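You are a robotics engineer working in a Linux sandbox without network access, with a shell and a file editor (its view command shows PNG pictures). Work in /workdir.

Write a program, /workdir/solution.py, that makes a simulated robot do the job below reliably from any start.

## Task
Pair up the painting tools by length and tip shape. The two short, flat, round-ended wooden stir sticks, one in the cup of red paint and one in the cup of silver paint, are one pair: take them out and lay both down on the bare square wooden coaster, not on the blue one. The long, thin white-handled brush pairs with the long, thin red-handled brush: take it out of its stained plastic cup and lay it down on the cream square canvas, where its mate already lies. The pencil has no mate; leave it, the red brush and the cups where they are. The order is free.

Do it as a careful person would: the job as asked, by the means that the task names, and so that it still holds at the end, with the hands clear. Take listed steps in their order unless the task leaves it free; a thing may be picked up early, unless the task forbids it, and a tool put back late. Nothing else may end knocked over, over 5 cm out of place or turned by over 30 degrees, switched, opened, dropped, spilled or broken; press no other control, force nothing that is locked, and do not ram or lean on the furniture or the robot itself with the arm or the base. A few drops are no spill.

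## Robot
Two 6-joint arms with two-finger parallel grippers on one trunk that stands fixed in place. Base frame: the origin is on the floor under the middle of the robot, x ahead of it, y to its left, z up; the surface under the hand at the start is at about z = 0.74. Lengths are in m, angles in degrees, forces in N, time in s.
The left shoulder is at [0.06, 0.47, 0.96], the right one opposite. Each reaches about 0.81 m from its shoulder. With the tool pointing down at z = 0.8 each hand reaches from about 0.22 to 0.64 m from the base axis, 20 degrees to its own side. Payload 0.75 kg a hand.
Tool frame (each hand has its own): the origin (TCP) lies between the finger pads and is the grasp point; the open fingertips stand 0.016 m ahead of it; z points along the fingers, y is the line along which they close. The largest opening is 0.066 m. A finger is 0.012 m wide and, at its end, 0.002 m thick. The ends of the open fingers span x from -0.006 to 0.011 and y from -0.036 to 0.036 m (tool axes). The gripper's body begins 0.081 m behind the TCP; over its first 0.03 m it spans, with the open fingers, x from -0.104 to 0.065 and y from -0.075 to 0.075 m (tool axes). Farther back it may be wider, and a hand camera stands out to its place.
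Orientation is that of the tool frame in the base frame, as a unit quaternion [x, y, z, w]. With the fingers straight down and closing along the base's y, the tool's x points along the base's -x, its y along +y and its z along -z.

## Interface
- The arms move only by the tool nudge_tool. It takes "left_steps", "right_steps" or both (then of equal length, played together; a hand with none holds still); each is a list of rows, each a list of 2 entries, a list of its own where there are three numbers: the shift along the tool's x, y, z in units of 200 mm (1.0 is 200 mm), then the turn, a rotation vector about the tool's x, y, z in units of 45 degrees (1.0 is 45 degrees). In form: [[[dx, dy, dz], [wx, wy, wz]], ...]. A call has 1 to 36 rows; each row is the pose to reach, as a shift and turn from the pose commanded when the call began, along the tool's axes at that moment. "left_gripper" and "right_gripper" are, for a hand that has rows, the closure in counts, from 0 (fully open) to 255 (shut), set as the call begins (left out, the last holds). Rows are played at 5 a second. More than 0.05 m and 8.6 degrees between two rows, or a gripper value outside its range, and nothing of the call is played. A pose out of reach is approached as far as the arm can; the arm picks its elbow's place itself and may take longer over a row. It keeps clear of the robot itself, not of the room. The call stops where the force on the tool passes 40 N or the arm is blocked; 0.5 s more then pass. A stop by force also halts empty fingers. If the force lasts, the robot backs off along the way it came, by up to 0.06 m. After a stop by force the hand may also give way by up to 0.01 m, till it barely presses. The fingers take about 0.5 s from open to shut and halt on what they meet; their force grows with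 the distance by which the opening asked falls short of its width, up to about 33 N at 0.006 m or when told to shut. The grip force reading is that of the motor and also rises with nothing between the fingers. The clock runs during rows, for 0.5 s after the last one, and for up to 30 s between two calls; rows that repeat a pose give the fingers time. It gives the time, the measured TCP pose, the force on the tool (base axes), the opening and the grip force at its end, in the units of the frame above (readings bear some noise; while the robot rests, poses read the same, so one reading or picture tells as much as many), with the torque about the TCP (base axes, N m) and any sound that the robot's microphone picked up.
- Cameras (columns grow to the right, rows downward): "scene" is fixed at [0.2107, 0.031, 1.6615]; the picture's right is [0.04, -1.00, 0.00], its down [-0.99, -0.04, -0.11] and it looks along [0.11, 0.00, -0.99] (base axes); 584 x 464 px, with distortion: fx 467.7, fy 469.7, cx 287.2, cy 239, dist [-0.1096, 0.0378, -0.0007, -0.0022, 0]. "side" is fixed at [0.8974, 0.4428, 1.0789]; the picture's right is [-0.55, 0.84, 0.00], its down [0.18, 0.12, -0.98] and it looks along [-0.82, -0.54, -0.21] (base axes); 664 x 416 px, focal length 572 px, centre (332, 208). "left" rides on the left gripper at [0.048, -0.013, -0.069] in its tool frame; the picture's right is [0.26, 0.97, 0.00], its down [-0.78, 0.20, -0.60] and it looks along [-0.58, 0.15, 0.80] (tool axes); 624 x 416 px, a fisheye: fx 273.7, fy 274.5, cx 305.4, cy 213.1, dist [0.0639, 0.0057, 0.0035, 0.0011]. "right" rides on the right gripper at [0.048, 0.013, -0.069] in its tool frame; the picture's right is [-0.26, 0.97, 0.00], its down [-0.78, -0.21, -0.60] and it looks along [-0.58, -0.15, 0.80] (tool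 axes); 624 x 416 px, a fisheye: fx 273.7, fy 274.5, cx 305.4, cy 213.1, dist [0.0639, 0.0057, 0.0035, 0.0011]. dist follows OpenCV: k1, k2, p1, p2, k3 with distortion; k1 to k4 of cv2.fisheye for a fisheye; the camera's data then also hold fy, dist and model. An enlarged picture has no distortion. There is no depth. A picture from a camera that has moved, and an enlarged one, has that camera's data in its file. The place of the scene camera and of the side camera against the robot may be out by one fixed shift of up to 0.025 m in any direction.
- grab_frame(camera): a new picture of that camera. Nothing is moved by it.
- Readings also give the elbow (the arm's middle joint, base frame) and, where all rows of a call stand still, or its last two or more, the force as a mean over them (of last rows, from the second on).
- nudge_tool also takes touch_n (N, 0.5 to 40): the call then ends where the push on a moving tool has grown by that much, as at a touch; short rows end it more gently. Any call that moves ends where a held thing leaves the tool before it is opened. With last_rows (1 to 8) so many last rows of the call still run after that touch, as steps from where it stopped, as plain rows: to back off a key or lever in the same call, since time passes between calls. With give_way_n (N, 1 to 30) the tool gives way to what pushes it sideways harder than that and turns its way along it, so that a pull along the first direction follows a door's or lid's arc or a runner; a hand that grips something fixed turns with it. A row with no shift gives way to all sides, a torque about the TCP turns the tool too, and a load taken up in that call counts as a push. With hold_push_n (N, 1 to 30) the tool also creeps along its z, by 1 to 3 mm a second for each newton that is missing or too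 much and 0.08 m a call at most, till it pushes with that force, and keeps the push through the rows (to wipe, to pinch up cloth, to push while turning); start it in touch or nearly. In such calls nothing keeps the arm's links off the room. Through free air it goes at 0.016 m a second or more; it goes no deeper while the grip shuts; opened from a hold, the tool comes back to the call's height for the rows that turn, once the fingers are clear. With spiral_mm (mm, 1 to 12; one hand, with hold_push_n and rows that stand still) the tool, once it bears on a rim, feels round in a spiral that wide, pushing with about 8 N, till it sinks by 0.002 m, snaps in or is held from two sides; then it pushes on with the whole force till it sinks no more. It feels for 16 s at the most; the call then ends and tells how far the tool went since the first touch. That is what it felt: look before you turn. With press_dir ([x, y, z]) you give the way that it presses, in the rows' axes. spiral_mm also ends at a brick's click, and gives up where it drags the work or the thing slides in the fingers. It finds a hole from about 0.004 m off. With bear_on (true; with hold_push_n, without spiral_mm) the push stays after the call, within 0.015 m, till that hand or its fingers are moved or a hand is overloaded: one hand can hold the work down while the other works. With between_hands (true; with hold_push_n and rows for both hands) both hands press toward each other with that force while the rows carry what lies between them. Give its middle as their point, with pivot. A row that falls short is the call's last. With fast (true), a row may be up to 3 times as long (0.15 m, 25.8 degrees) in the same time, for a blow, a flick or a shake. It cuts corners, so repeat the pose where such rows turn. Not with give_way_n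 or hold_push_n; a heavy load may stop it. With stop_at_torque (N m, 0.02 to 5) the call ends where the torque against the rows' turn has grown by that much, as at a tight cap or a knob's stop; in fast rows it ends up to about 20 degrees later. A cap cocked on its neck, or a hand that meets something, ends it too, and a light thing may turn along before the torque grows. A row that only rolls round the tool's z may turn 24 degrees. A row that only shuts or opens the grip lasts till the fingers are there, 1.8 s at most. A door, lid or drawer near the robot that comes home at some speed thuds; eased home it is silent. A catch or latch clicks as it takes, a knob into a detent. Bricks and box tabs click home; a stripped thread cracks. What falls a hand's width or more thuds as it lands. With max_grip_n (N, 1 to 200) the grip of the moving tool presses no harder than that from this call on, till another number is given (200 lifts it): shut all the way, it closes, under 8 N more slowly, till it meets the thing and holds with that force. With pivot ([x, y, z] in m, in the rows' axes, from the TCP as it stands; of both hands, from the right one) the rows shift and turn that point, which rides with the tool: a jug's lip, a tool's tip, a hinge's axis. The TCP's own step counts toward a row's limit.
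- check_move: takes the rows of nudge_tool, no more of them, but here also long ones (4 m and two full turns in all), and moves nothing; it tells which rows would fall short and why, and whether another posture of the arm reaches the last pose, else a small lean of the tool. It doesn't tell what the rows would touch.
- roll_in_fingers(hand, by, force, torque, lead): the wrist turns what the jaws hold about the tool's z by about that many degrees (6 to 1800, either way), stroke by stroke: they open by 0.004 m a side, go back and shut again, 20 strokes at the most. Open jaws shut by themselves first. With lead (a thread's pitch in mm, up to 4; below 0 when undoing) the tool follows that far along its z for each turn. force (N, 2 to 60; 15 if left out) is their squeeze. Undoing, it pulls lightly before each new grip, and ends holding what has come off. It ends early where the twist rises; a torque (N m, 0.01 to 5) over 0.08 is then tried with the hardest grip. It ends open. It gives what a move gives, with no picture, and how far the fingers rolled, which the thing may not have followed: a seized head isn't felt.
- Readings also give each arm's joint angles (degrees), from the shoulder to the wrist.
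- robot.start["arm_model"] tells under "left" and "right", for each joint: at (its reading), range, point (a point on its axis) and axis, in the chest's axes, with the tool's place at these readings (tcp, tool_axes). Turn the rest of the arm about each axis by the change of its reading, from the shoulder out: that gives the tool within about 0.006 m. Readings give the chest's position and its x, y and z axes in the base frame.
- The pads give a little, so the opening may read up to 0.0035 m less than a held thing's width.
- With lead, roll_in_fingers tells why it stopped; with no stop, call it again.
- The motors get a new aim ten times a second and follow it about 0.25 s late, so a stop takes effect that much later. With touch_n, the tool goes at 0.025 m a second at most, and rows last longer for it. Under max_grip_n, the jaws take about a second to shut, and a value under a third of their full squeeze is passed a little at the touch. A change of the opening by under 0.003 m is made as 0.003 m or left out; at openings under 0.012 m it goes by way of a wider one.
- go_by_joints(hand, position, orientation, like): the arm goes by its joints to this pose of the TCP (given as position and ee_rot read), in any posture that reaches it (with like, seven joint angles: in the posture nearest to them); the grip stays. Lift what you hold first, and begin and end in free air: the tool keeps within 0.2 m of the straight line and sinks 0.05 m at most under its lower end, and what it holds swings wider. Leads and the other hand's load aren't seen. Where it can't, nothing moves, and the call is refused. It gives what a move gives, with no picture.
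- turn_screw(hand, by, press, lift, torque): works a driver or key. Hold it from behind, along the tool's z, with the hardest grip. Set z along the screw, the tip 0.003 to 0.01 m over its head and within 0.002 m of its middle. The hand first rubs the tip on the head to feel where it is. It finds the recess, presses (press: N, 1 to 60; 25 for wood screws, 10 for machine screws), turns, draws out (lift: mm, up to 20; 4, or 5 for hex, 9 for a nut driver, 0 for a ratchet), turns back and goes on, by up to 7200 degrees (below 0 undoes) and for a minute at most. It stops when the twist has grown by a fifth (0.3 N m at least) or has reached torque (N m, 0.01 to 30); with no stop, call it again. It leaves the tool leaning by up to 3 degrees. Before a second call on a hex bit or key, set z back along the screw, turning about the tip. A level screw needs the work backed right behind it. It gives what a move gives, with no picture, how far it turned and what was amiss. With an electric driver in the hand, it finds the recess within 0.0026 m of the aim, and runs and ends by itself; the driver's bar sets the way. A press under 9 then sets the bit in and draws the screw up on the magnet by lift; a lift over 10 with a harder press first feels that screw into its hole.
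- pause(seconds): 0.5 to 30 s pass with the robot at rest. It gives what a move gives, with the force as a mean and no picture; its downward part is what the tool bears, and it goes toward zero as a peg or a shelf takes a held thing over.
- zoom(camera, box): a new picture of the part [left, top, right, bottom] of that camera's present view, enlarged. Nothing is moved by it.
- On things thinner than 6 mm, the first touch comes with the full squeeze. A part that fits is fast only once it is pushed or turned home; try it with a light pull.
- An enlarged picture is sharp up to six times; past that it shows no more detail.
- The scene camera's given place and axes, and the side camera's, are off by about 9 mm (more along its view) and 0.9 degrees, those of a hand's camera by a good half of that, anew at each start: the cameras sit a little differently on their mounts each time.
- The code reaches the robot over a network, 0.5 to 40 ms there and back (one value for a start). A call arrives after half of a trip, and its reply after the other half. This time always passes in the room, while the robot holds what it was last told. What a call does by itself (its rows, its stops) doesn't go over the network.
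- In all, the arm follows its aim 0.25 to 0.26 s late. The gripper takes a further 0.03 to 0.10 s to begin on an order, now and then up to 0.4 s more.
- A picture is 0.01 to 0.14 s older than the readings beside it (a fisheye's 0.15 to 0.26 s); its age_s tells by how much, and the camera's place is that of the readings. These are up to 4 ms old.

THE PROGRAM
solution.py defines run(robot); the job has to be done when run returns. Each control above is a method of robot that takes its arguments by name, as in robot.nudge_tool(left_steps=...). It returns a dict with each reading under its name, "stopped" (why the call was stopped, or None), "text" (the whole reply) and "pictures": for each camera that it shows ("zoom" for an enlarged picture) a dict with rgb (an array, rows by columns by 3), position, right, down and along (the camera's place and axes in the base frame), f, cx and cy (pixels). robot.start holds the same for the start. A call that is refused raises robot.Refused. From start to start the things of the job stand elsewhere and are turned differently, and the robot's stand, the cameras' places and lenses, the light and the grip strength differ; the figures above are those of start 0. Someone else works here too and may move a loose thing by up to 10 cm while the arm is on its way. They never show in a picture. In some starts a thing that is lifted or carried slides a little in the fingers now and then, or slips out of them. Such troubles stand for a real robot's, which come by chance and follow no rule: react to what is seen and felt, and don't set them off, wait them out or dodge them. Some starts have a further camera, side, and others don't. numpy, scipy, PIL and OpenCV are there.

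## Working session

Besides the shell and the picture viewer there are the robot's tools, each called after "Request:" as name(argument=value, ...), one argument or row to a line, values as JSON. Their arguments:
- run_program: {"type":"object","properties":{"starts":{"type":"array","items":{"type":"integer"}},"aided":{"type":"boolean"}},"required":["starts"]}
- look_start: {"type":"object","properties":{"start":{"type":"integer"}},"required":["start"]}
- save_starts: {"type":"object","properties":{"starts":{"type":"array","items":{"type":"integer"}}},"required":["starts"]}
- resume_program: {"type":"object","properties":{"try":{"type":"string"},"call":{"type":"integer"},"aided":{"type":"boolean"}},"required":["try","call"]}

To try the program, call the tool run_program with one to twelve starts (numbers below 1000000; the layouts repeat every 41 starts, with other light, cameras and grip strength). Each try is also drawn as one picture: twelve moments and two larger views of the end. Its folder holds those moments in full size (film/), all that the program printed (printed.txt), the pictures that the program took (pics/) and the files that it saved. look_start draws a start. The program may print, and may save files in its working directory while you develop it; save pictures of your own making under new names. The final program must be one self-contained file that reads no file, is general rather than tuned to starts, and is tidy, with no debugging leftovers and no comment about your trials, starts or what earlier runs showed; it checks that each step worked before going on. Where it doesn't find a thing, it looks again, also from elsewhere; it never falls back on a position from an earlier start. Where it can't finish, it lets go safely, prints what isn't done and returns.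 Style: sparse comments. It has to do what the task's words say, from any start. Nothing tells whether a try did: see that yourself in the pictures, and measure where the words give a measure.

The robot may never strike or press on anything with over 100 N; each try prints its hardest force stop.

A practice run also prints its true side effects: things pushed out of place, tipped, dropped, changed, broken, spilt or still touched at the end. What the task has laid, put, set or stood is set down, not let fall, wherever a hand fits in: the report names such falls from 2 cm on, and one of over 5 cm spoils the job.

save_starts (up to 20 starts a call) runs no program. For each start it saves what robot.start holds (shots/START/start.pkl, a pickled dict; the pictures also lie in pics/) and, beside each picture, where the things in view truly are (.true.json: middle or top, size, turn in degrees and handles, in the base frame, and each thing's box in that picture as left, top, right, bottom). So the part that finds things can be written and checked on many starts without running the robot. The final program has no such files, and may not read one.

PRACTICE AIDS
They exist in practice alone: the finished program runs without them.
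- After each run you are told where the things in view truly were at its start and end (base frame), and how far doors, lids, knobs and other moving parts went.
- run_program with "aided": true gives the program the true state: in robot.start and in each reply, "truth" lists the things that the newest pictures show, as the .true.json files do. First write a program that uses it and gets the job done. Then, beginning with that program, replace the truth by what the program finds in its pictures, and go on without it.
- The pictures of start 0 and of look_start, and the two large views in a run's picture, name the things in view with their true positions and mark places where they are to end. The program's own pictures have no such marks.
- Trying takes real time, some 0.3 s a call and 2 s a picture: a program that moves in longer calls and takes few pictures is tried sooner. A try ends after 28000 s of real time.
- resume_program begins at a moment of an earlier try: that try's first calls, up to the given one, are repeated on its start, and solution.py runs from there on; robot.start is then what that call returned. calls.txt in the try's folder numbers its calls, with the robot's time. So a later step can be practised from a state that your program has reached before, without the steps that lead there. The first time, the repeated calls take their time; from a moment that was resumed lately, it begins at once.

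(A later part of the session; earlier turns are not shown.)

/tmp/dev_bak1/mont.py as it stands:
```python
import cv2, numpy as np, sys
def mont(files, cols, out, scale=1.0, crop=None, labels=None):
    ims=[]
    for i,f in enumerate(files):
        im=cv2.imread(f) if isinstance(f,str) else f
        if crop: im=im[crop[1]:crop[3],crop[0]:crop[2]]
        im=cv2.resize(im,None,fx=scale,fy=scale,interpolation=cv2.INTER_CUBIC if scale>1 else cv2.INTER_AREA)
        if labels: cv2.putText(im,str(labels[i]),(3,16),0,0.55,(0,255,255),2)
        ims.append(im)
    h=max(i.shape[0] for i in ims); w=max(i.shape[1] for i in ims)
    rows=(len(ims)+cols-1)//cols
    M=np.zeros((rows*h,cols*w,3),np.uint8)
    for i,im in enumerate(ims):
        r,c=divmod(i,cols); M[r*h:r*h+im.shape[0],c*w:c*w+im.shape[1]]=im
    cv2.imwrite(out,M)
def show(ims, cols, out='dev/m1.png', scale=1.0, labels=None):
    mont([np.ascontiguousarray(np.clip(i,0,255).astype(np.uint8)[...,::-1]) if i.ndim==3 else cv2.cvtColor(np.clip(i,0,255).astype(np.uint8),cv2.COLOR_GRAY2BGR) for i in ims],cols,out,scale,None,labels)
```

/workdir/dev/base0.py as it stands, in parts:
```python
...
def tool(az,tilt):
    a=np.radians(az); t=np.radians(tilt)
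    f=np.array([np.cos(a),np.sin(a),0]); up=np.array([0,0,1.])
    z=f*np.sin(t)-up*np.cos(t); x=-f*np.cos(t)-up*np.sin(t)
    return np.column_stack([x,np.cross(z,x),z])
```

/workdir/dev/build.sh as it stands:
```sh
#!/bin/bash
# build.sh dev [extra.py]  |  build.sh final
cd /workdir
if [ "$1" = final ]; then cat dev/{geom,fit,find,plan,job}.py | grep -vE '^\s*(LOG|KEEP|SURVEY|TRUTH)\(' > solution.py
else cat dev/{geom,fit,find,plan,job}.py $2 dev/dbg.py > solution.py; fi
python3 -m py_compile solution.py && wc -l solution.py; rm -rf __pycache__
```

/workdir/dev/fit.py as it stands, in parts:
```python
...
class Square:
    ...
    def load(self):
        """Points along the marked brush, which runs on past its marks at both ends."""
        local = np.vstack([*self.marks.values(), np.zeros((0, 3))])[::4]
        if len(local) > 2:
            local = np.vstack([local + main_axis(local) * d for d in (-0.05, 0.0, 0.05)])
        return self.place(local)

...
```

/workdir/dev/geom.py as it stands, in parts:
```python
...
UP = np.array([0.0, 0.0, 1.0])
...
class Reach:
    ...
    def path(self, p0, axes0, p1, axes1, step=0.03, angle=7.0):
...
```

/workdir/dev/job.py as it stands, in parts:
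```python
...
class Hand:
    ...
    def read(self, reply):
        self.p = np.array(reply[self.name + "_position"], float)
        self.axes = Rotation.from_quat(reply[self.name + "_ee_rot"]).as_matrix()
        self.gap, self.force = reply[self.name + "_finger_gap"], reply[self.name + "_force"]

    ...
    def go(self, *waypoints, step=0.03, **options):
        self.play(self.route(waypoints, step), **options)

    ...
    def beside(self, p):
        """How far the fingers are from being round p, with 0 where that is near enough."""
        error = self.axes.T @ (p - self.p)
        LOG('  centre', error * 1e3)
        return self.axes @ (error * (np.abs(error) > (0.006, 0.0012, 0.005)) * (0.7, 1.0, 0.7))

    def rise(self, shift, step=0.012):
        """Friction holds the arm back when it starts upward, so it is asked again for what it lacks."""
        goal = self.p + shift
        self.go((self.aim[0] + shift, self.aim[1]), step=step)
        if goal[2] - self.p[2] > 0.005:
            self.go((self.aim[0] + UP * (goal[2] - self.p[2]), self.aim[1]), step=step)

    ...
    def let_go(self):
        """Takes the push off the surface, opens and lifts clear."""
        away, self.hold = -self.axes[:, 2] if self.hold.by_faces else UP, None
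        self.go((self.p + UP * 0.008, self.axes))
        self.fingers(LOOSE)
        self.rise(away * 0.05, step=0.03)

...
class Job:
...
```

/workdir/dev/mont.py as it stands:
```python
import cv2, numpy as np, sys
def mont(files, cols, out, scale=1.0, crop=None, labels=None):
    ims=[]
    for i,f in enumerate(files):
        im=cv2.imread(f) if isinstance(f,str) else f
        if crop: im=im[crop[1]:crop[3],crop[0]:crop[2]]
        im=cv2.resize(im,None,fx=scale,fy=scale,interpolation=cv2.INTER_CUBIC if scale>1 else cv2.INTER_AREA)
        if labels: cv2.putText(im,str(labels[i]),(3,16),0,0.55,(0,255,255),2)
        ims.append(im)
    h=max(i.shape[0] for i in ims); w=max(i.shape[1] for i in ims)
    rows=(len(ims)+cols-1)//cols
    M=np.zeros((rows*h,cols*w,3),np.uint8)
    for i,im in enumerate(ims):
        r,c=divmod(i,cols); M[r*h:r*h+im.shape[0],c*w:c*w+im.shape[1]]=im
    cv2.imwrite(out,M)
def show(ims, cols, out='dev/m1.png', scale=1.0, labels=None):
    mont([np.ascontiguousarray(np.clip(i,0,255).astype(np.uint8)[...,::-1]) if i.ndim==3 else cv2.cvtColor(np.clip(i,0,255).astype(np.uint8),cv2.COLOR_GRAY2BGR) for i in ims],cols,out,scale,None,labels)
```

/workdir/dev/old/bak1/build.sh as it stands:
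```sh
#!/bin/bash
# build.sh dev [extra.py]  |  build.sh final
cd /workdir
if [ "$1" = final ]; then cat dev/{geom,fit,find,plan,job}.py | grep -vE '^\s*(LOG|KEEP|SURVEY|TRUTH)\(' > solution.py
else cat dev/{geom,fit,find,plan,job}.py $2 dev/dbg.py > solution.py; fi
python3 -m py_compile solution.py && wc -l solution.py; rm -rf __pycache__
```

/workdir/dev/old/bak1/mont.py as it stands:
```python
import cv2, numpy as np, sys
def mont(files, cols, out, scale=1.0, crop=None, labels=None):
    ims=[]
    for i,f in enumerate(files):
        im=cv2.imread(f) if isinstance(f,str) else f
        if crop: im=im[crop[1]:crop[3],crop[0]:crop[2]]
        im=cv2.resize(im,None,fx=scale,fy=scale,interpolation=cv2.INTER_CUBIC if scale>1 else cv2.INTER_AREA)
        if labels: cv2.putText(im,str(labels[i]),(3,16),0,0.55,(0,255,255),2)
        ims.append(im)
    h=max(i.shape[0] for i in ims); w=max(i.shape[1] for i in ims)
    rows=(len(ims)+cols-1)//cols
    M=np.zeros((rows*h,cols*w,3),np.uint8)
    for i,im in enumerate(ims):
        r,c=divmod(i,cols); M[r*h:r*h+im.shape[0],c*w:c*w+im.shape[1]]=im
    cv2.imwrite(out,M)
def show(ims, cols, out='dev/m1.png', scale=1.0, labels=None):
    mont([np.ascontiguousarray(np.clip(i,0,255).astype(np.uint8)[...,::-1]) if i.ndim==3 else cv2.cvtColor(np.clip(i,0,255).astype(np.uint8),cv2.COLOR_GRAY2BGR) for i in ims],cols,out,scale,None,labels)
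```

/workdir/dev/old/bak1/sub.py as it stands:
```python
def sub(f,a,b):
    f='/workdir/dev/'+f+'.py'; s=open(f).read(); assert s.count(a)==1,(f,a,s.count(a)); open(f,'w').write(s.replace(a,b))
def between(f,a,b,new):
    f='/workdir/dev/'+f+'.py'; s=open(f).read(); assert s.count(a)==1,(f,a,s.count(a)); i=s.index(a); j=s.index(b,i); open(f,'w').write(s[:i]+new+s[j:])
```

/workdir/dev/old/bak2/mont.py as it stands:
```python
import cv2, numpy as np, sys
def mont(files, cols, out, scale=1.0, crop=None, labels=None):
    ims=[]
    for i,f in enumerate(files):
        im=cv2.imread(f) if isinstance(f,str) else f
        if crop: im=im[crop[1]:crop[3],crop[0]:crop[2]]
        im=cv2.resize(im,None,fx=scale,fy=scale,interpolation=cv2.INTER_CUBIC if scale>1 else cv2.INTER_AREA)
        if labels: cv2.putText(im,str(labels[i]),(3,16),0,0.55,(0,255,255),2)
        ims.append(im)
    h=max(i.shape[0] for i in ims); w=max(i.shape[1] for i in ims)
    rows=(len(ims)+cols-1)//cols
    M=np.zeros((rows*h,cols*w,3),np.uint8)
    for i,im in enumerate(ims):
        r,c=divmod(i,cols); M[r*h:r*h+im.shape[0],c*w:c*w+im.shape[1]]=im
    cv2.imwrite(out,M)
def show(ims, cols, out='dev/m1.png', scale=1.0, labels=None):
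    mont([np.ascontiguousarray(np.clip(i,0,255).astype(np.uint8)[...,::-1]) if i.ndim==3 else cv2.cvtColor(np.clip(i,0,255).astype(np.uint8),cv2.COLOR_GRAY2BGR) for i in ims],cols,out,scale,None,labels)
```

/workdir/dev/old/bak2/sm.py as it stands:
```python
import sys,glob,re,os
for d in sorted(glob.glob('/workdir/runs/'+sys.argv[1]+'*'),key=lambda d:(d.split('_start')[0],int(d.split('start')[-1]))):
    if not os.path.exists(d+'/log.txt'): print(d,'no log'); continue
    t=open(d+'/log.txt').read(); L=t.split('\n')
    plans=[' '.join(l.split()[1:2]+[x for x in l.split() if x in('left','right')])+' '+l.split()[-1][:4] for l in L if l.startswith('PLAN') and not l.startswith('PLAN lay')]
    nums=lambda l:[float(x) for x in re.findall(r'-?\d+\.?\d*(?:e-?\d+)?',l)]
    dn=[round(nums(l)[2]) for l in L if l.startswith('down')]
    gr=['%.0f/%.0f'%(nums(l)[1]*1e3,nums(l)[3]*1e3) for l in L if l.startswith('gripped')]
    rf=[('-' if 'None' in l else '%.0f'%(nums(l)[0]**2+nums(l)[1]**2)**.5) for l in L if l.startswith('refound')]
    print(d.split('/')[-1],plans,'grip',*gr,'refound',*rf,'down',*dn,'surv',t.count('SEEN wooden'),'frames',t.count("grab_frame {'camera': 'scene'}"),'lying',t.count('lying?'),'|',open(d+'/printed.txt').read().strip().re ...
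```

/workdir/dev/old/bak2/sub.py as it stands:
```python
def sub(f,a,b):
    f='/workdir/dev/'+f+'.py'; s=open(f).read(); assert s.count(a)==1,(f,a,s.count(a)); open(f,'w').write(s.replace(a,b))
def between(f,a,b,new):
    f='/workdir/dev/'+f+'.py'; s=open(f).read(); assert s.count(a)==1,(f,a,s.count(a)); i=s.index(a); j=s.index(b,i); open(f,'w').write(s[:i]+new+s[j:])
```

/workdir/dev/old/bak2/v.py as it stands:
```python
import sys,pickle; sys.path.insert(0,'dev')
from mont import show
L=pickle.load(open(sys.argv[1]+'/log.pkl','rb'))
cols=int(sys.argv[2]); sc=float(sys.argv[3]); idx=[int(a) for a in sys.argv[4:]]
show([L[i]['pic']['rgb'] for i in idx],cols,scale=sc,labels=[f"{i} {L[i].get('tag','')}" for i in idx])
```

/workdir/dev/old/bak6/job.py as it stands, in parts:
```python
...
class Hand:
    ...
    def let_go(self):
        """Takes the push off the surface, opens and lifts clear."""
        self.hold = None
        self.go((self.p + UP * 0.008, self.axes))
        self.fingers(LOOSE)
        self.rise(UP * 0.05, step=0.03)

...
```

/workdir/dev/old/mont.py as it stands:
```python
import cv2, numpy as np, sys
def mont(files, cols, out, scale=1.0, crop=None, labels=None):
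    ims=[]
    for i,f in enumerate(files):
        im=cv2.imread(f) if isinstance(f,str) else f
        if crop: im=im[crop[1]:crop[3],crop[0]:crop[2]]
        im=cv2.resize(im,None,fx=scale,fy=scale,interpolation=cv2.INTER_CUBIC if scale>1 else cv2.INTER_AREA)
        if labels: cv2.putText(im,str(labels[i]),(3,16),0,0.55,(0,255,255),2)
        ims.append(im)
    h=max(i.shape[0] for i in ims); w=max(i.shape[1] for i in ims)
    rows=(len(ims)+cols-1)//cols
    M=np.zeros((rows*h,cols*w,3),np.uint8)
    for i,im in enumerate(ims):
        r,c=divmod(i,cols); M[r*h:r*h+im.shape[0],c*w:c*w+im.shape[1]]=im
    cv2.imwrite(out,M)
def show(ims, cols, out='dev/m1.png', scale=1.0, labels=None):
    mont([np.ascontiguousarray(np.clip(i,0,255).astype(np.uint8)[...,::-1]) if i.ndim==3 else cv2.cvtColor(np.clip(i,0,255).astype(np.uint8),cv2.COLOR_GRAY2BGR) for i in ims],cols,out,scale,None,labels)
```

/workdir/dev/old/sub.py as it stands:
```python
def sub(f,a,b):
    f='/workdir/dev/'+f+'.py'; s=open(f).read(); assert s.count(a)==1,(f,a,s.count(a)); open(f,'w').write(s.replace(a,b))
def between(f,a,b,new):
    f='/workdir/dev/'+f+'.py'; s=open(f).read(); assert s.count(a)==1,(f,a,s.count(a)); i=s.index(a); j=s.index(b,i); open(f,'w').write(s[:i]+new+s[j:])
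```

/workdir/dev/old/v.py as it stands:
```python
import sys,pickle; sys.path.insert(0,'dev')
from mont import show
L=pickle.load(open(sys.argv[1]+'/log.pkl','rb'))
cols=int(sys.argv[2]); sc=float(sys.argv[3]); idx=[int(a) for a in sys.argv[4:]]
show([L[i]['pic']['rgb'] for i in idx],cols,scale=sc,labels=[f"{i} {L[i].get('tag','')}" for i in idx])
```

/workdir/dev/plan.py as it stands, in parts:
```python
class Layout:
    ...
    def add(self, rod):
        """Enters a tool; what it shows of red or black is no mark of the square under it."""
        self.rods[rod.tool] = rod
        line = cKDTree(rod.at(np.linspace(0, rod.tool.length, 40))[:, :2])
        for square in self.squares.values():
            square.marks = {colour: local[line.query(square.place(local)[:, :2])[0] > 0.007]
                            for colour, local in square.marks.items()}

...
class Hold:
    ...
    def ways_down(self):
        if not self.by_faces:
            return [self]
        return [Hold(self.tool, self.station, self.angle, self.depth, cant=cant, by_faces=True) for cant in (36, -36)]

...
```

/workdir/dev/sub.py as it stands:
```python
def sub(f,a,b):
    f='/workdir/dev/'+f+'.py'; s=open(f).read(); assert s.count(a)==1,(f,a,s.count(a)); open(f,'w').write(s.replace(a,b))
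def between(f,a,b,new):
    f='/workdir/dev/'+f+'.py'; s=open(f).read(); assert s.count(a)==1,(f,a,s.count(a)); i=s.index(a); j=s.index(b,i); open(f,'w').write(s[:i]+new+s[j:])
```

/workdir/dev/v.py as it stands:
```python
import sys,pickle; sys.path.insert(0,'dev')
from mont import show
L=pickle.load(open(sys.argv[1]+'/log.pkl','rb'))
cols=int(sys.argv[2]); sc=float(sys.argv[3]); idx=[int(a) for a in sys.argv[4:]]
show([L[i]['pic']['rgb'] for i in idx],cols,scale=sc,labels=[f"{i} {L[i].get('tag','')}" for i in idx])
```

Request:
resume_program(
  try="036_start82",
  call=83,
)

```text
start 82: the program ran to its end; ended at 248 s after 74 calls; force stops 0; side effects: none; picture: runs/041_start82/film.png
truly, at the start (base frame, m): red stir stick middle [0.296, -0.011, 0.791], turned -45.0 degrees; square coaster middle [0.452, -0.058, 0.743], turned -103.0 degrees; silver stir stick middle [0.333, -0.177, 0.791], turned 11.0 degrees; art brush middle [0.504, 0.108, 0.814], turned 110.0 degrees; stretched canvas middle [0.31, 0.2, 0.758], turned -90.0 degrees; craft brush middle [0.348, 0.2, 0.78], turned -90.0 degrees; gold paint flip lid middle [0.532, 0.296, 0.836], turned to -0.0 degrees (shut 0.0, open 150.0); gold paint cap middle [0.532, 0.296, 0.824], turned -1.0 degrees; silver paint cup middle [0.33, -0.16, 0.768], turned -90.0 degrees; stained cup middle [0.48, 0.1, 0.771], turned -90.0 degrees; pearl paint flip lid middle [0.557, 0.352, 0.836], turned to -0.0 degrees (shut 0.0, open 150.0); gold paint bottle middle [0.532, 0.296, 0.784], turned -1.0 degrees; red paint cup middle [0.31, 0.0, 0.768], turned -30.0 degrees; pearl paint cap middle [0.557, 0.352, 0.824], turned -5.0 degrees; pencil middle [0.3, -0.25, 0.744], turned -90.0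 degrees; pearl paint bottle middle [0.557, 0.352, 0.784], turned -5.0 degrees
truly, at the end (base frame, m): red stir stick middle [0.429, -0.047, 0.747], turned 30.0 degrees; square coaster middle [0.415, -0.062, 0.743], turned -104.0 degrees; silver stir stick middle [0.404, -0.067, 0.747], turned -150.0 degrees; art brush middle [0.298, 0.16, 0.78], turned 80.0 degrees; stretched canvas middle [0.31, 0.201, 0.758], turned -90.0 degrees; black paint flip lid middle [0.455, -0.785, 0.836], turned to -0.0 degrees (shut 0.0, open 150.0); kitchen scale tare button middle [0.458, -0.49, 0.759], slid to -0.0 (shut 0.0, open 0.002); black paint cap middle [0.455, -0.785, 0.824], turned -115.0 degrees; white paint flip lid middle [0.501, -0.75, 0.836], turned to -0.0 degrees (shut 0.0, open 150.0); white paint cap middle [0.501, -0.75, 0.824], turned -101.0 degrees; blue paint flip lid middle [0.547, -0.715, 0.836], turned to -0.0 degrees (shut 0.0, open 150.0); blue paint cap middle [0.547, -0.715, 0.824], turned -87.0 degrees; round blank middle [0.505, -0.605, 0.743], turned -90.0 degrees; black paint bottle middle [0.455, -0.785, 0.784], turned -115.0 degrees; white paint bottle middle [0.501, -0.75, 0.784], turned -101.0 degrees; blue paint bottle middle [0.547, -0.715, 0.784], turned -87.0 degrees
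truly, parts that move: gold paint flip lid turns from 0 (shut) to 150 (open) degrees: -0 at the start, -0 to -0 on the way, -0 at the end; pearl paint flip lid turns from 0 (shut) to 150 (open) degrees: -0 at the start, -0 to -0 on the way, -0 at the end; black paint flip lid turns from 0 (shut) to 150 (open) degrees: -0 at the start, -0 to -0 on the way, -0 at the end; kitchen scale tare button slides from 0 (shut) to 2 (open) mm: -0 at the start, -0 to -0 on the way, -0 at the end; white paint flip lid turns from 0 (shut) to 150 (open) degrees: -0 at the start, -0 to -0 on the way, -0 at the end; blue paint flip lid turns from 0 (shut) to 150 (open) degrees: -0 at the start, -0 to -0 on the way, -0 at the end
```

```bash
cd /workdir; d=$(ls -d runs/* | tail -1); python3 dev/sm.py ${d#runs/} v; grep -A70 'PLAN lay red' $d/log.txt | grep -v square | cut -c1-170 | head -18; python3 dev/v.py $d 3 0.9 8 9 11
```

```text
041_start82 surv 3 frames 3 
   red l 66/20/0.0/0.0/0.028 c0.69 g0.9/24/6 rf21 dn-9 
   red r 90/57/0/0.0/0.028 c0.41 g8.5/49/16 rf29 dn0
PLAN lay red stir stick [ 0.481 -0.061  0.746] 282.812 8.0 7.6194
carry heights [99 99 97 95 92 89 69 56 44 33 29 29 29 17 14 14  0  0  0  0  0  0  0  0  0  0  0  0]
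  move left 2 [ 0.263 -0.031  0.908] [ -0.679   8.527 -35.051] 3.6759 0.0012 [-0.1, 1.9, -9.0] None 179.3
  move left 30 [ 0.469 -0.022  0.797] [ -1.111   8.343 -11.236] 1.7011 0.0012 [-12.4, 20.6, 4.1] None 185.9
  pic 11 call 29 grab_frame {'camera': 'left'}
refound [-15.479 -14.137  11.763] -1.8386
register [-15.479 -14.137  11.763] [ -3.685 -21.777   0.   ]
  move left 3 [ 0.456 -0.044  0.795] [ -0.523   9.247 -12.435] 1.7937 0.0012 [-7.1, 15.5, 5.3] None 187.9
  move left 7 [ 0.457 -0.045  0.772] [ 0.665  8.851 -6.799] 1.6561 0.0014 [-11.7, 22.7, 7.6] None 189.8
  move left 2 [ 0.457 -0.046  0.767] [ 0.465  8.751 -7.999] 1.6874 0.0014 [-11.6, 22.5, 8.3] None 190.7
  move left 2 [ 0.458 -0.047  0.766] [ 1.165  7.351 -4.299] 1.4936 0.0012 [-12.1, 22.3, 10.7] None 191.6
down [ 1.688 -1.896 -9.299] [ 0.465 -0.076  0.758] 280.9734
  move left 2 [ 0.458 -0.044  0.766] [ 0.1  2.7 -8.7] 1.4353 0.0012 [10.6, -21.8, 0.5] None 192.6
  move left 3 [ 0.46  -0.043  0.77 ] [ 2.5  4.2 -4.1] 1.7291 0.0163 [-4.6, 7.8, 7.6] None 193.9
  move left 3 [ 0.425 -0.031  0.78 ] [ -1.5    12.016 -33.905] 3.363 0.0173 [12.6, -23.1, -9.6] None 195.0
  move left 2 [ 0.424 -0.03   0.805] [ -2.4    13.416 -38.91 ] 4.0189 0.0173 [1.3, -1.0, -8.1] None 195.9
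  move left 25 [0.269 0.58  1.049] [-1.   0.2 -1. ] 0.8103 0.066 [-8.6, -5.5, -9.2] None 201.4
  pic 12 call 39 grab_frame {'camera': 'scene'}
```

View /workdir/dev/m1.png

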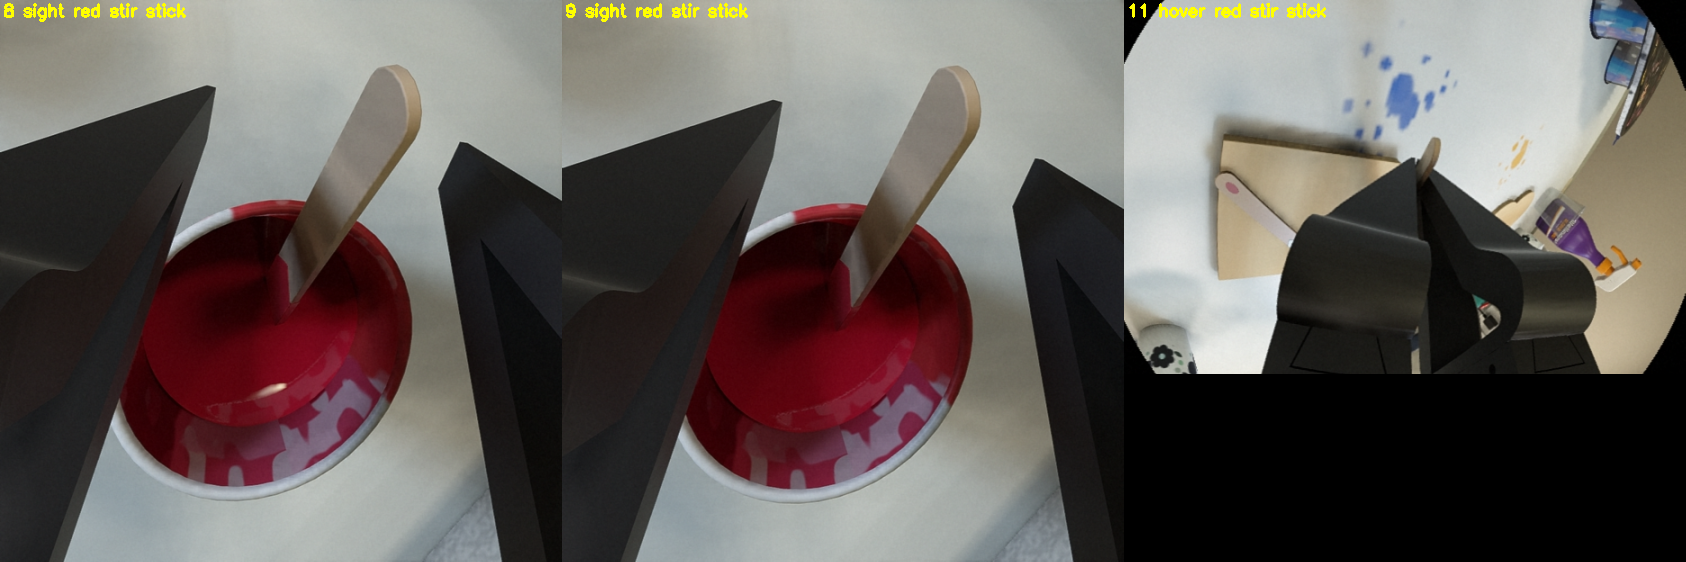

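```bash
cd /workdir; cat > solution.py <<'E'
import numpy as np, pickle
from scipy.spatial.transform import Rotation
def run(robot):
    keep=[]
    def rep(tag,r):
        t=[(x['name'][:6],x['centre'],x['yaw'],x['tilt']) for x in r.get('truth') or [] if x['name'] in('red stir stick','square coaster')]
        print(tag,r.get('left_position'),r.get('left_finger_gap'),r.get('stopped'),t)
    def look(tag):
        r=robot.zoom(camera='left',box=[220,130,420,330]); keep.append((tag,r['pictures']['zoom'])); rep(tag,r)
    look('held')
    for g in (0.017,0.026):
        r=robot.nudge_tool(left_steps=[[[0,0,0],[0,0,0]]]*3,left_gripper=int(255*(1-g/0.066))); rep(str(g),r)
        look(str(g))
    A=Rotation.from_quat(r['left_ee_rot']).as_matrix()
    for k in range(3):
        r=robot.nudge_tool(left_steps=[[(A.T@[0,0,0.02]/0.2).tolist(),[0,0,0]]]*2); rep('up',r); look('up')
    pickle.dump(keep,open('keep.pkl','wb'))
E
```

```text
(no output)
```

Request:
resume_program(
  try="040_start82",
  call=112,
  aided=true,
)

```text
start 82: the program ran to its end; ended at 186 s after 11 calls; force stops 0; side effects: none; picture: runs/042_start82/film.png
truly, at the start (base frame, m): red stir stick middle [0.296, -0.011, 0.791], turned -45.0 degrees; square coaster middle [0.452, -0.058, 0.743], turned -103.0 degrees; silver stir stick middle [0.333, -0.177, 0.791], turned 11.0 degrees; art brush middle [0.504, 0.108, 0.814], turned 110.0 degrees; stretched canvas middle [0.31, 0.2, 0.758], turned -90.0 degrees; craft brush middle [0.348, 0.2, 0.78], turned -90.0 degrees; gold paint flip lid middle [0.532, 0.296, 0.836], turned to -0.0 degrees (shut 0.0, open 150.0); gold paint cap middle [0.532, 0.296, 0.824], turned -1.0 degrees; silver paint cup middle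 [0.33, -0.16, 0.768], turned -90.0 degrees; stained cup middle [0.48, 0.1, 0.771], turned -90.0 degrees; pearl paint flip lid middle [0.557, 0.352, 0.836], turned to -0.0 degrees (shut 0.0, open 150.0); gold paint bottle middle [0.532, 0.296, 0.784], turned -1.0 degrees; red paint cup middle [0.31, 0.0, 0.768], turned -30.0 degrees; pearl paint cap middle [0.557, 0.352, 0.824], turned -5.0 degrees; pencil middle [0.3, -0.25, 0.744], turned -90.0 degrees; pearl paint bottle middle [0.557, 0.352, 0.784], turned -5.0 degrees
truly, at the end (base frame, m): red stir stick middle [0.461, -0.048, 0.748], turned 10.0 degrees; square coaster middle [0.44, -0.053, 0.743], turned -102.0 degrees; silver stir stick middle [0.434, -0.059, 0.747], turned -147.0 degrees; art brush middle [0.298, 0.16, 0.78], turned 80.0 degrees; stretched canvas middle [0.31, 0.201, 0.758], turned -90.0 degrees; stained cup middle [0.479, 0.099, 0.771], turned -90.0 degrees; red paint cup middle [0.306, 0.003, 0.768], turned -28.0 degrees; silver paint cup middle [0.329, -0.164, 0.768], turned -90.0 degrees; craft brush middle [0.347, 0.2, 0.78], turned -90.0 degrees; sponge middle [0.495, -0.275, 0.756]; pencil middle [0.3, -0.25, 0.744], turned -90.0 degrees; portion cup middle [0.691, 0.151, 0.766], turned 157.0 degrees; sanding block middle [0.595, -0.275, 0.755], turned -86.0 degrees; small heart middle [0.737, -0.148, 0.743], turned 10.0 degrees; gold paint bottle middle [0.532, 0.296, 0.784], turned -1.0 degrees; gold paint cap middle [0.532, 0.296, 0.824], turned -1.0 degrees
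truly, parts that move: gold paint flip lid turns from 0 (shut) to 150 (open) degrees: -0 at the start, -0 to -0 on the way, -0 at the end; pearl paint flip lid turns from 0 (shut) to 150 (open) degrees: -0 at the start, -0 to -0 on the way, -0 at the end; black paint flip lid turns from 0 (shut) to 150 (open) degrees: -0 at the start, -0 to -0 on the way, -0 at the end; kitchen scale tare button slides from 0 (shut) to 2 (open) mm: -0 at the start, -0 to -0 on the way, -0 at the end; white paint flip lid turns from 0 (shut) to 150 (open) degrees: -0 at the start, -0 to -0 on the way, -0 at the end; blue paint flip lid turns from 0 (shut) to 150 (open) degrees: -0 at the start, -0 to -0 on the way, -0 at the end
held None None None [('red st', [0.475, -0.057, 0.757], 29.0, 83), ('square', [0.454, -0.061, 0.743], -103.0, 0)]
0.017 [0.462, -0.0426, 0.771] 0.0166 None [('red st', [0.473, -0.054, 0.751], 9.0, 90), ('square', [0.449, -0.06, 0.743], -103.0, 0)]
0.017 None None None [('red st', [0.473, -0.054, 0.751], 9.0, 90), ('square', [0.449, -0.06, 0.743], -103.0, 0)]
0.026 [0.4635, -0.0424, 0.7728] 0.0258 None [('red st', [0.47, -0.054, 0.751], 9.0, 90), ('square', [0.446, -0.06, 0.743], -103.0, 0)]
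0.026 None None None [('red st', [0.47, -0.054, 0.751], 9.0, 90), ('square', [0.446, -0.06, 0.743], -103.0, 0)]
up [0.4601, -0.0374, 0.7729] 0.026 None [('red st', [0.466, -0.049, 0.751], 9.0, 90), ('square', [0.442, -0.055, 0.743], -103.0, 0)]
up None None None [('red st', [0.466, -0.049, 0.751], 9.0, 90), ('square', [0.442, -0.055, 0.743], -103.0, 0)]
up [0.4565, -0.0326, 0.7767] 0.0265 None [('red st', [0.464, -0.047, 0.751], 9.0, 90), ('square', [0.44, -0.053, 0.743], -102.0, 0)]
up None None None [('red st', [0.464, -0.047, 0.751], 9.0, 90), ('square', [0.44, -0.053, 0.743], -102.0, 0)]
up [0.4568, -0.0327, 0.7943] 0.0265 None [('red st', [0.461, -0.048, 0.748], 10.0, 91), ('square', [0.44, -0.053, 0.743], -102.0, 0)]
up None None None [('red st', [0.461, -0.048, 0.748], 10.0, 91), ('square', [0.44, -0.053, 0.743], -102.0, 0)]
```

```bash
cd /workdir; python3 - <<'E'
import sys,pickle,glob; sys.path.insert(0,'dev')
from mont import show
k=pickle.load(open(sorted(glob.glob('runs/*/keep.pkl'))[-1],'rb'))
show([p['rgb'] for t,p in k],3,scale=0.7,labels=[t for t,p in k])
E
```

```text
(no output)
```

View /workdir/dev/m1.png

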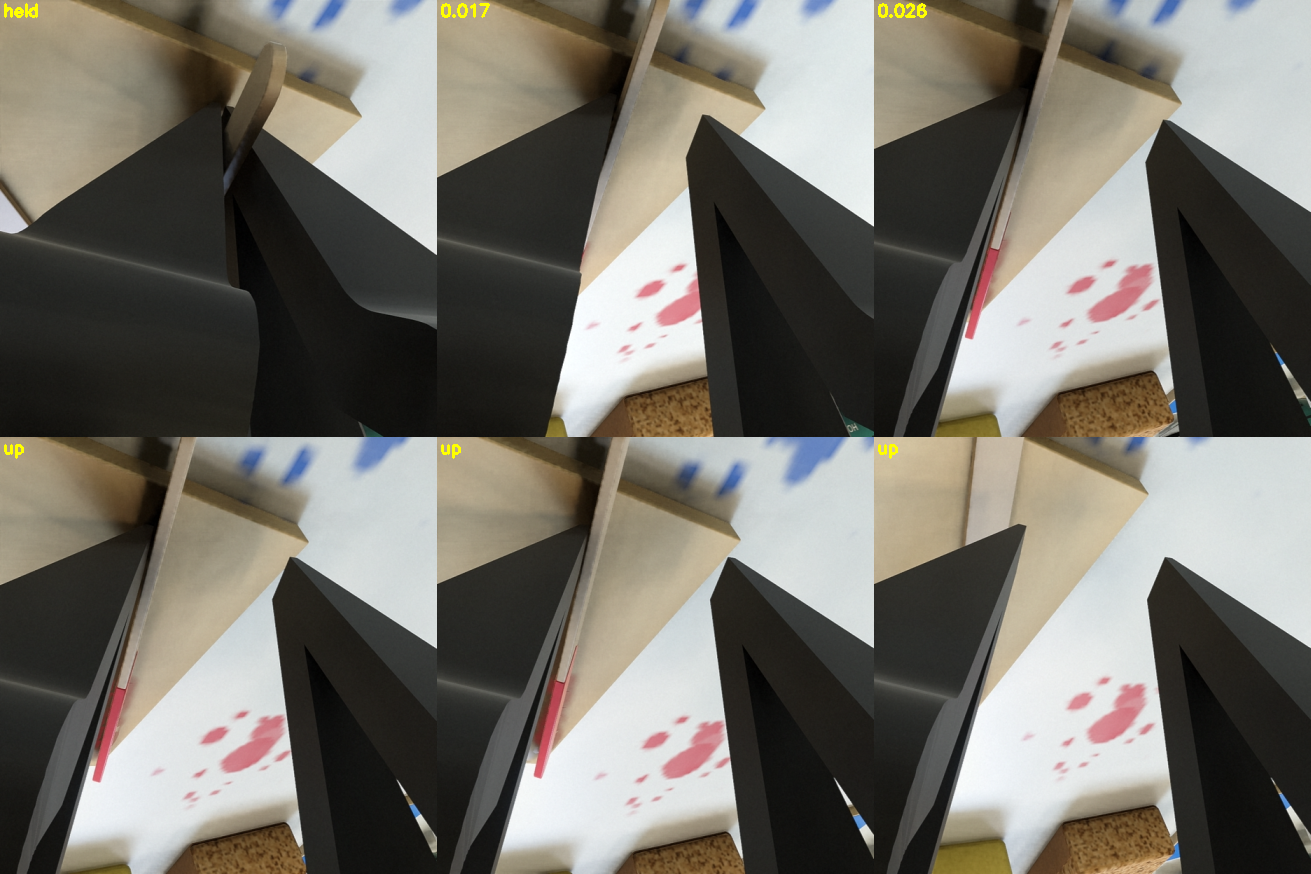

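```bash
cd /workdir; python3 - <<'E'
exec(open('dev/sub.py').read())
sub('plan','(36, -36)','(25, -25)')
sub('job','''        away, self.hold = -self.axes[:, 2] if self.hold.by_faces else UP, None
''','''        self.hold = None
''')
sub('job','''self.rise(away * 0.05, step=0.03)''','''self.rise(UP * 0.05, step=0.015)''')
E
cat > dev/flips.py <<'E'


_centre, _flipped = Job.centre, set()


def _off_centre(self, hand, hold, rod):
    rod = _centre(self, hand, hold, rod)
    if hold.tool.flat and hold.tool not in _flipped:
        _flipped.add(hold.tool)
        p = hand.p + hand.axes[:, 1] * (0.007 if int(hand.p[0] * 1e4) % 2 else -0.007)
        for _ in range(3):
            if hand.beside(p).any():
                hand.go((hand.aim[0] + hand.beside(p), hand.aim[1]))
    return rod


Job.centre = _off_centre
E
dev/build.sh dev dev/flips.py
```

```text
1781 solution.py
```

Request:
run_program(
  starts=[82,2,10,14,27],
)

```text
start 82: the program ran to its end; ended at 169 s after 115 calls; force stops 0; side effects: none; picture: runs/043_start82/film.png
truly, at the start (base frame, m): red stir stick middle [0.296, -0.011, 0.791], turned -45.0 degrees; square coaster middle [0.452, -0.058, 0.743], turned -103.0 degrees; silver stir stick middle [0.333, -0.177, 0.791], turned 11.0 degrees; art brush middle [0.504, 0.108, 0.814], turned 110.0 degrees; stretched canvas middle [0.31, 0.2, 0.758], turned -90.0 degrees; craft brush middle [0.348, 0.2, 0.78], turned -90.0 degrees; gold paint flip lid middle [0.532, 0.296, 0.836], turned to -0.0 degrees (shut 0.0, open 150.0); gold paint cap middle [0.532, 0.296, 0.824], turned -1.0 degrees; silver paint cup middle [0.33, -0.16, 0.768], turned -90.0 degrees; stained cup middle [0.48, 0.1, 0.771], turned -90.0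 degrees; pearl paint flip lid middle [0.557, 0.352, 0.836], turned to -0.0 degrees (shut 0.0, open 150.0); gold paint bottle middle [0.532, 0.296, 0.784], turned -1.0 degrees; red paint cup middle [0.31, 0.0, 0.768], turned -30.0 degrees; pearl paint cap middle [0.557, 0.352, 0.824], turned -5.0 degrees; pencil middle [0.3, -0.25, 0.744], turned -90.0 degrees; pearl paint bottle middle [0.557, 0.352, 0.784], turned -5.0 degrees
truly, at the end (base frame, m): red stir stick middle [0.458, -0.046, 0.747], turned -142.0 degrees; square coaster middle [0.453, -0.053, 0.743], turned -103.0 degrees; silver stir stick middle [0.441, -0.063, 0.747], turned 43.0 degrees; art brush middle [0.298, 0.158, 0.78], turned 80.0 degrees; stretched canvas middle [0.31, 0.201, 0.758], turned -90.0 degrees; black paint flip lid middle [0.455, -0.785, 0.836], turned to -0.0 degrees (shut 0.0, open 150.0); black paint cap middle [0.455, -0.785, 0.824], turned -115.0 degrees; kitchen scale tare button middle [0.458, -0.49, 0.759], slid to -0.0 (shut 0.0, open 0.002); white paint flip lid middle [0.501, -0.75, 0.836], turned to -0.0 degrees (shut 0.0, open 150.0); white paint cap middle [0.501, -0.75, 0.824], turned -101.0 degrees; blue paint flip lid middle [0.547, -0.715, 0.836], turned to -0.0 degrees (shut 0.0, open 150.0); blue paint cap middle [0.547, -0.715, 0.824], turned -87.0 degrees; black paint bottle middle [0.455, -0.785, 0.784], turned -115.0 degrees; round blank middle [0.505, -0.605, 0.743], turned -90.0 degrees; white paint bottle middle [0.501, -0.75, 0.784], turned -101.0 degrees; blue paint bottle middle [0.547, -0.715, 0.784], turned -87.0 degrees
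truly, parts that move: gold paint flip lid turns from 0 (shut) to 150 (open) degrees: -0 at the start, -0 to -0 on the way, -0 at the end; pearl paint flip lid turns from 0 (shut) to 150 (open) degrees: -0 at the start, -0 to -0 on the way, -0 at the end; black paint flip lid turns from 0 (shut) to 150 (open) degrees: -0 at the start, -0 to -0 on the way, -0 at the end; kitchen scale tare button slides from 0 (shut) to 2 (open) mm: -0 at the start, -0 to -0 on the way, -0 at the end; white paint flip lid turns from 0 (shut) to 150 (open) degrees: -0 at the start, -0 to -0 on the way, -0 at the end; blue paint flip lid turns from 0 (shut) to 150 (open) degrees: -0 at the start, -0 to -0 on the way, -0 at the end

start 2: the program ran to its end; ended at 157 s after 104 calls; force stops 0; side effects: none; picture: runs/043_start2/film.png
truly, at the start (base frame, m): red stir stick middle [0.346, -0.011, 0.791], turned -45.0 degrees; square coaster middle [0.598, -0.023, 0.743], turned 163.0 degrees; silver stir stick middle [0.383, -0.177, 0.791], turned 11.0 degrees; art brush middle [0.554, 0.108, 0.814], turned 110.0 degrees; stretched canvas middle [0.36, 0.2, 0.758], turned -90.0 degrees; silver paint cup middle [0.38, -0.16, 0.768], turned -90.0 degrees; red paint cup middle [0.36, 0.0, 0.768], turned -30.0 degrees; pencil middle [0.35, -0.25, 0.744], turned -90.0 degrees; craft brush middle [0.398, 0.2, 0.78], turned -90.0 degrees; sponge middle [0.545, -0.275, 0.756]; stained cup middle [0.53, 0.1, 0.771], turned -90.0 degrees; gold paint flip lid middle [0.582, 0.296, 0.836], turned to -0.0 degrees (shut 0.0, open 150.0)
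truly, at the end (base frame, m): red stir stick middle [0.593, -0.02, 0.747], turned -71.0 degrees; square coaster middle [0.597, -0.032, 0.743], turned 164.0 degrees; silver stir stick middle [0.608, -0.043, 0.747], turned -75.0 degrees; art brush middle [0.344, 0.174, 0.78], turned -81.0 degrees; stretched canvas middle [0.36, 0.201, 0.758], turned -90.0 degrees; kitchen scale tare button middle [0.508, -0.49, 0.759], slid to -0.0 (shut 0.0, open 0.002); white paint flip lid middle [0.551, -0.75, 0.836], turned to -0.0 degrees (shut 0.0, open 150.0); white paint cap middle [0.551, -0.75, 0.824], turned -101.0 degrees; black paint bottle middle [0.505, -0.785, 0.784], turned -115.0 degrees; blue paint flip lid middle [0.597, -0.715, 0.836], turned to -0.0 degrees (shut 0.0, open 150.0); round blank middle [0.555, -0.605, 0.743], turned -90.0 degrees; blue paint cap middle [0.597, -0.715, 0.824], turned -87.0 degrees; white paint bottle middle [0.551, -0.75, 0.784], turned -101.0 degrees; blue paint bottle middle [0.597, -0.715, 0.784], turned -87.0 degrees; kitchen scale middle [0.573, -0.445, 0.749], turned -90.0 degrees
truly, parts that move: gold paint flip lid turns from 0 (shut) to 150 (open) degrees: -0 at the start, -0 to -0 on the way, -0 at the end; black paint flip lid turns from 0 (shut) to 150 (open) degrees: -0 at the start, -0 to -0 on the way, -0 at the end; kitchen scale tare button slides from 0 (shut) to 2 (open) mm: -0 at the start, -0 to -0 on the way, -0 at the end; white paint flip lid turns from 0 (shut) to 150 (open) degrees: -0 at the start, -0 to -0 on the way, -0 at the end; pearl paint flip lid turns from 0 (shut) to 150 (open) degrees: -0 at the start, -0 to -0 on the way, -0 at the end; blue paint flip lid turns from 0 (shut) to 150 (open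) degrees: -0 at the start, -0 to -0 on the way, -0 at the end

start 10: the program ran to its end; ended at 152 s after 100 calls; force stops 0; side effects: none; picture: runs/043_start10/film.png
truly, at the start (base frame, m): red stir stick middle [0.296, 0.039, 0.791], turned -45.0 degrees; square coaster middle [0.496, -0.013, 0.743], turned -127.0 degrees; silver stir stick middle [0.333, -0.127, 0.791], turned 11.0 degrees; art brush middle [0.504, 0.158, 0.814], turned 110.0 degrees; stretched canvas middle [0.31, 0.25, 0.758], turned -90.0 degrees; silver paint cup middle [0.33, -0.11, 0.768], turned -90.0 degrees; red paint cup middle [0.31, 0.05, 0.768], turned -30.0 degrees; pencil middle [0.3, -0.2, 0.744], turned -90.0 degrees; sponge middle [0.495, -0.225, 0.756]; craft brush middle [0.348, 0.25, 0.78], turned -90.0 degrees; stained cup middle [0.48, 0.15, 0.771], turned -90.0 degrees; sanding block middle [0.595, -0.225, 0.755], turned -86.0 degrees; gold paint flip lid middle [0.532, 0.346, 0.836], turned to -0.0 degrees (shut 0.0, open 150.0); gold paint cap middle [0.532, 0.346, 0.824], turned -1.0 degrees; gold paint bottle middle [0.532, 0.346, 0.784], turned -1.0 degrees; pearl paint flip lid middle [0.557, 0.402, 0.836], turned to -0.0 degrees (shut 0.0, open 150.0)
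truly, at the end (base frame, m): red stir stick middle [0.493, -0.003, 0.747], turned -101.0 degrees; square coaster middle [0.491, -0.02, 0.743], turned -127.0 degrees; silver stir stick middle [0.498, -0.025, 0.747], turned -91.0 degrees; art brush middle [0.298, 0.29, 0.78], turned 103.0 degrees; stretched canvas middle [0.31, 0.251, 0.758], turned -90.0 degrees; black paint flip lid middle [0.455, -0.735, 0.836], turned to -0.0 degrees (shut 0.0, open 150.0); black paint cap middle [0.455, -0.735, 0.824], turned -115.0 degrees; white paint flip lid middle [0.501, -0.7, 0.836], turned to -0.0 degrees (shut 0.0, open 150.0); white paint cap middle [0.501, -0.7, 0.824], turned -101.0 degrees; blue paint flip lid middle [0.547, -0.665, 0.836], turned to -0.0 degrees (shut 0.0, open 150.0); black paint bottle middle [0.455, -0.735, 0.784], turned -115.0 degrees; blue paint cap middle [0.547, -0.665, 0.824], turned -87.0 degrees; kitchen scale tare button middle [0.458, -0.44, 0.759], slid to -0.0 (shut 0.0, open 0.002); white paint bottle middle [0.501, -0.7, 0.784], turned -101.0 degrees; round blank middle [0.505, -0.555, 0.743], turned -90.0 degrees; blue paint bottle middle [0.547, -0.665, 0.784], turned -87.0 degrees
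truly, parts that move: gold paint flip lid turns from 0 (shut) to 150 (open) degrees: -0 at the start, -0 to -0 on the way, -0 at the end; pearl paint flip lid turns from 0 (shut) to 150 (open) degrees: -0 at the start, -0 to -0 on the way, -0 at the end; black paint flip lid turns from 0 (shut) to 150 (open) degrees: -0 at the start, -0 to -0 on the way, -0 at the end; white paint flip lid turns from 0 (shut) to 150 (open) degrees: -0 at the start, -0 to -0 on the way, -0 at the end; blue paint flip lid turns from 0 (shut) to 150 (open) degrees: -0 at the start, -0 to -0 on the way, -0 at the end; kitchen scale tare button slides from 0 (shut) to 2 (open) mm: -0 at the start, -0 to -0 on the way, -0 at the end

start 14: the program ran to its end; ended at 462 s after 348 calls; force stops 0; side effects: flat brush was pushed out of place; picture: runs/043_start14/film.png
truly, at the start (base frame, m): red stir stick middle [0.346, 0.039, 0.791], turned -45.0 degrees; square coaster middle [0.571, -0.049, 0.743], turned 42.0 degrees; silver stir stick middle [0.383, -0.127, 0.791], turned 11.0 degrees; art brush middle [0.554, 0.158, 0.814], turned 110.0 degrees; stretched canvas middle [0.36, 0.25, 0.758], turned -90.0 degrees; silver paint cup middle [0.38, -0.11, 0.768], turned -90.0 degrees; red paint cup middle [0.36, 0.05, 0.768], turned -30.0 degrees; pencil middle [0.35, -0.2, 0.744], turned -90.0 degrees; craft brush middle [0.398, 0.25, 0.78], turned -90.0 degrees; sponge middle [0.545, -0.225, 0.756]; stained cup middle [0.53, 0.15, 0.771], turned -90.0 degrees; gold paint flip lid middle [0.582, 0.346, 0.836], turned to -0.0 degrees (shut 0.0, open 150.0); gold paint cap middle [0.582, 0.346, 0.824], turned -1.0 degrees; pearl paint flip lid middle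 [0.607, 0.402, 0.836], turned to -0.0 degrees (shut 0.0, open 150.0); sanding block middle [0.645, -0.225, 0.755], turned -86.0 degrees; gold paint bottle middle [0.582, 0.346, 0.784], turned -1.0 degrees
truly, at the end (base frame, m): red stir stick middle [0.565, -0.061, 0.748], turned -102.0 degrees; square coaster middle [0.58, -0.073, 0.743], turned 42.0 degrees; silver stir stick middle [0.583, -0.083, 0.747], turned -86.0 degrees; art brush middle [0.354, 0.167, 0.78], turned -78.0 degrees; stretched canvas middle [0.363, 0.242, 0.758], turned -90.0 degrees; black paint flip lid middle [0.505, -0.735, 0.836], turned to -0.0 degrees (shut 0.0, open 150.0); black paint cap middle [0.505, -0.735, 0.824], turned -115.0 degrees; white paint flip lid middle [0.551, -0.7, 0.836], turned to -0.0 degrees (shut 0.0, open 150.0); white paint cap middle [0.551, -0.7, 0.824], turned -101.0 degrees; black paint bottle middle [0.505, -0.735, 0.784], turned -115.0 degrees; kitchen scale tare button middle [0.508, -0.44, 0.759], slid to -0.0 (shut 0.0, open 0.002); blue paint flip lid middle [0.597, -0.665, 0.836], turned to -0.0 degrees (shut 0.0, open 150.0); blue paint cap middle [0.597, -0.665, 0.824], turned -87.0 degrees; white paint bottle middle [0.551, -0.7, 0.784], turned -101.0 degrees; round blank middle [0.555, -0.555, 0.743], turned -90.0 degrees; blue paint bottle middle [0.597, -0.665, 0.784], turned -87.0 degrees
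truly, parts that move: gold paint flip lid turns from 0 (shut) to 150 (open) degrees: -0 at the start, -0 to -0 on the way, -0 at the end; pearl paint flip lid turns from 0 (shut) to 150 (open) degrees: -0 at the start, -0 to -0 on the way, -0 at the end; kitchen scale tare button slides from 0 (shut) to 2 (open) mm: -0 at the start, -0 to -0 on the way, -0 at the end; blue paint flip lid turns from 0 (shut) to 150 (open) degrees: -0 at the start, -0 to -0 on the way, -0 at the end; black paint flip lid turns from 0 (shut) to 150 (open) degrees: -0 at the start, -0 to -0 on the way, -0 at the end; white paint flip lid turns from 0 (shut) to 150 (open) degrees: -0 at the start, -0 to -0 on the way, -0 at the end
red stir stick: the fingers missed it

start 27: the program ran to its end; ended at 507 s after 386 calls; force stops 0; side effects: none; picture: runs/043_start27/film.png
truly, at the start (base frame, m): red stir stick middle [0.296, -0.011, 0.791], turned -45.0 degrees; square coaster middle [0.586, -0.014, 0.743], turned 37.0 degrees; silver stir stick middle [0.333, -0.177, 0.791], turned 11.0 degrees; art brush middle [0.504, 0.108, 0.814], turned 110.0 degrees; stretched canvas middle [0.31, 0.2, 0.758], turned -90.0 degrees; craft brush middle [0.347, 0.2, 0.78], turned -90.0 degrees; silver paint cup middle [0.33, -0.16, 0.768], turned -90.0 degrees; red paint cup middle [0.31, 0.0, 0.768], turned -30.0 degrees; gold paint flip lid middle [0.532, 0.296, 0.836], turned to -0.0 degrees (shut 0.0, open 150.0); pencil middle [0.3, -0.25, 0.744], turned -90.0 degrees; gold paint cap middle [0.532, 0.296, 0.824], turned -1.0 degrees; stained cup middle [0.48, 0.1, 0.771], turned -90.0 degrees; pearl paint flip lid middle [0.557, 0.352, 0.836], turned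 to -0.0 degrees (shut 0.0, open 150.0); gold paint bottle middle [0.532, 0.296, 0.784], turned -1.0 degrees; pearl paint cap middle [0.557, 0.352, 0.824], turned -5.0 degrees; sponge middle [0.495, -0.275, 0.756]
truly, at the end (base frame, m): red stir stick middle [0.578, -0.038, 0.747], turned -79.0 degrees; square coaster middle [0.583, -0.028, 0.743], turned 37.0 degrees; silver stir stick middle [0.579, -0.015, 0.747], turned -81.0 degrees; art brush middle [0.307, 0.155, 0.78], turned -88.0 degrees; stretched canvas middle [0.31, 0.198, 0.758], turned -90.0 degrees; white paint flip lid middle [0.501, -0.75, 0.836], turned to -0.0 degrees (shut 0.0, open 150.0); kitchen scale tare button middle [0.458, -0.49, 0.759], slid to -0.0 (shut 0.0, open 0.002); white paint cap middle [0.501, -0.75, 0.824], turned -101.0 degrees; blue paint flip lid middle [0.547, -0.715, 0.836], turned to -0.0 degrees (shut 0.0, open 150.0); blue paint cap middle [0.547, -0.715, 0.824], turned -87.0 degrees; black paint bottle middle [0.455, -0.785, 0.784], turned -115.0 degrees; round blank middle [0.505, -0.605, 0.743], turned -90.0 degrees; white paint bottle middle [0.501, -0.75, 0.784], turned -101.0 degrees; blue paint bottle middle [0.547, -0.715, 0.784], turned -87.0 degrees; kitchen scale middle [0.523, -0.445, 0.749], turned -90.0 degrees; red paint tube middle [0.623, 0.61, 0.83], turned 173.0 degrees
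truly, parts that move: gold paint flip lid turns from 0 (shut) to 150 (open) degrees: -0 at the start, -0 to -0 on the way, -0 at the end; pearl paint flip lid turns from 0 (shut) to 150 (open) degrees: -0 at the start, -0 to -0 on the way, -0 at the end; black paint flip lid turns from 0 (shut) to 150 (open) degrees: -0 at the start, -0 to -0 on the way, -0 at the end; kitchen scale tare button slides from 0 (shut) to 2 (open) mm: -0 at the start, -0 to -0 on the way, -0 at the end; spinner switch turns from 9 (shut) to -9 (open) degrees: 9 at the start, 9 to 9 on the way, 9 at the end; white paint flip lid turns from 0 (shut) to 150 (open) degrees: -0 at the start, -0 to -0 on the way, -0 at the end; blue paint flip lid turns from 0 (shut) to 150 (open) degrees: -0 at the start, -0 to -0 on the way, -0 at the end
silver stir stick: the fingers missed it
silver stir stick: it is not where it was seen
```

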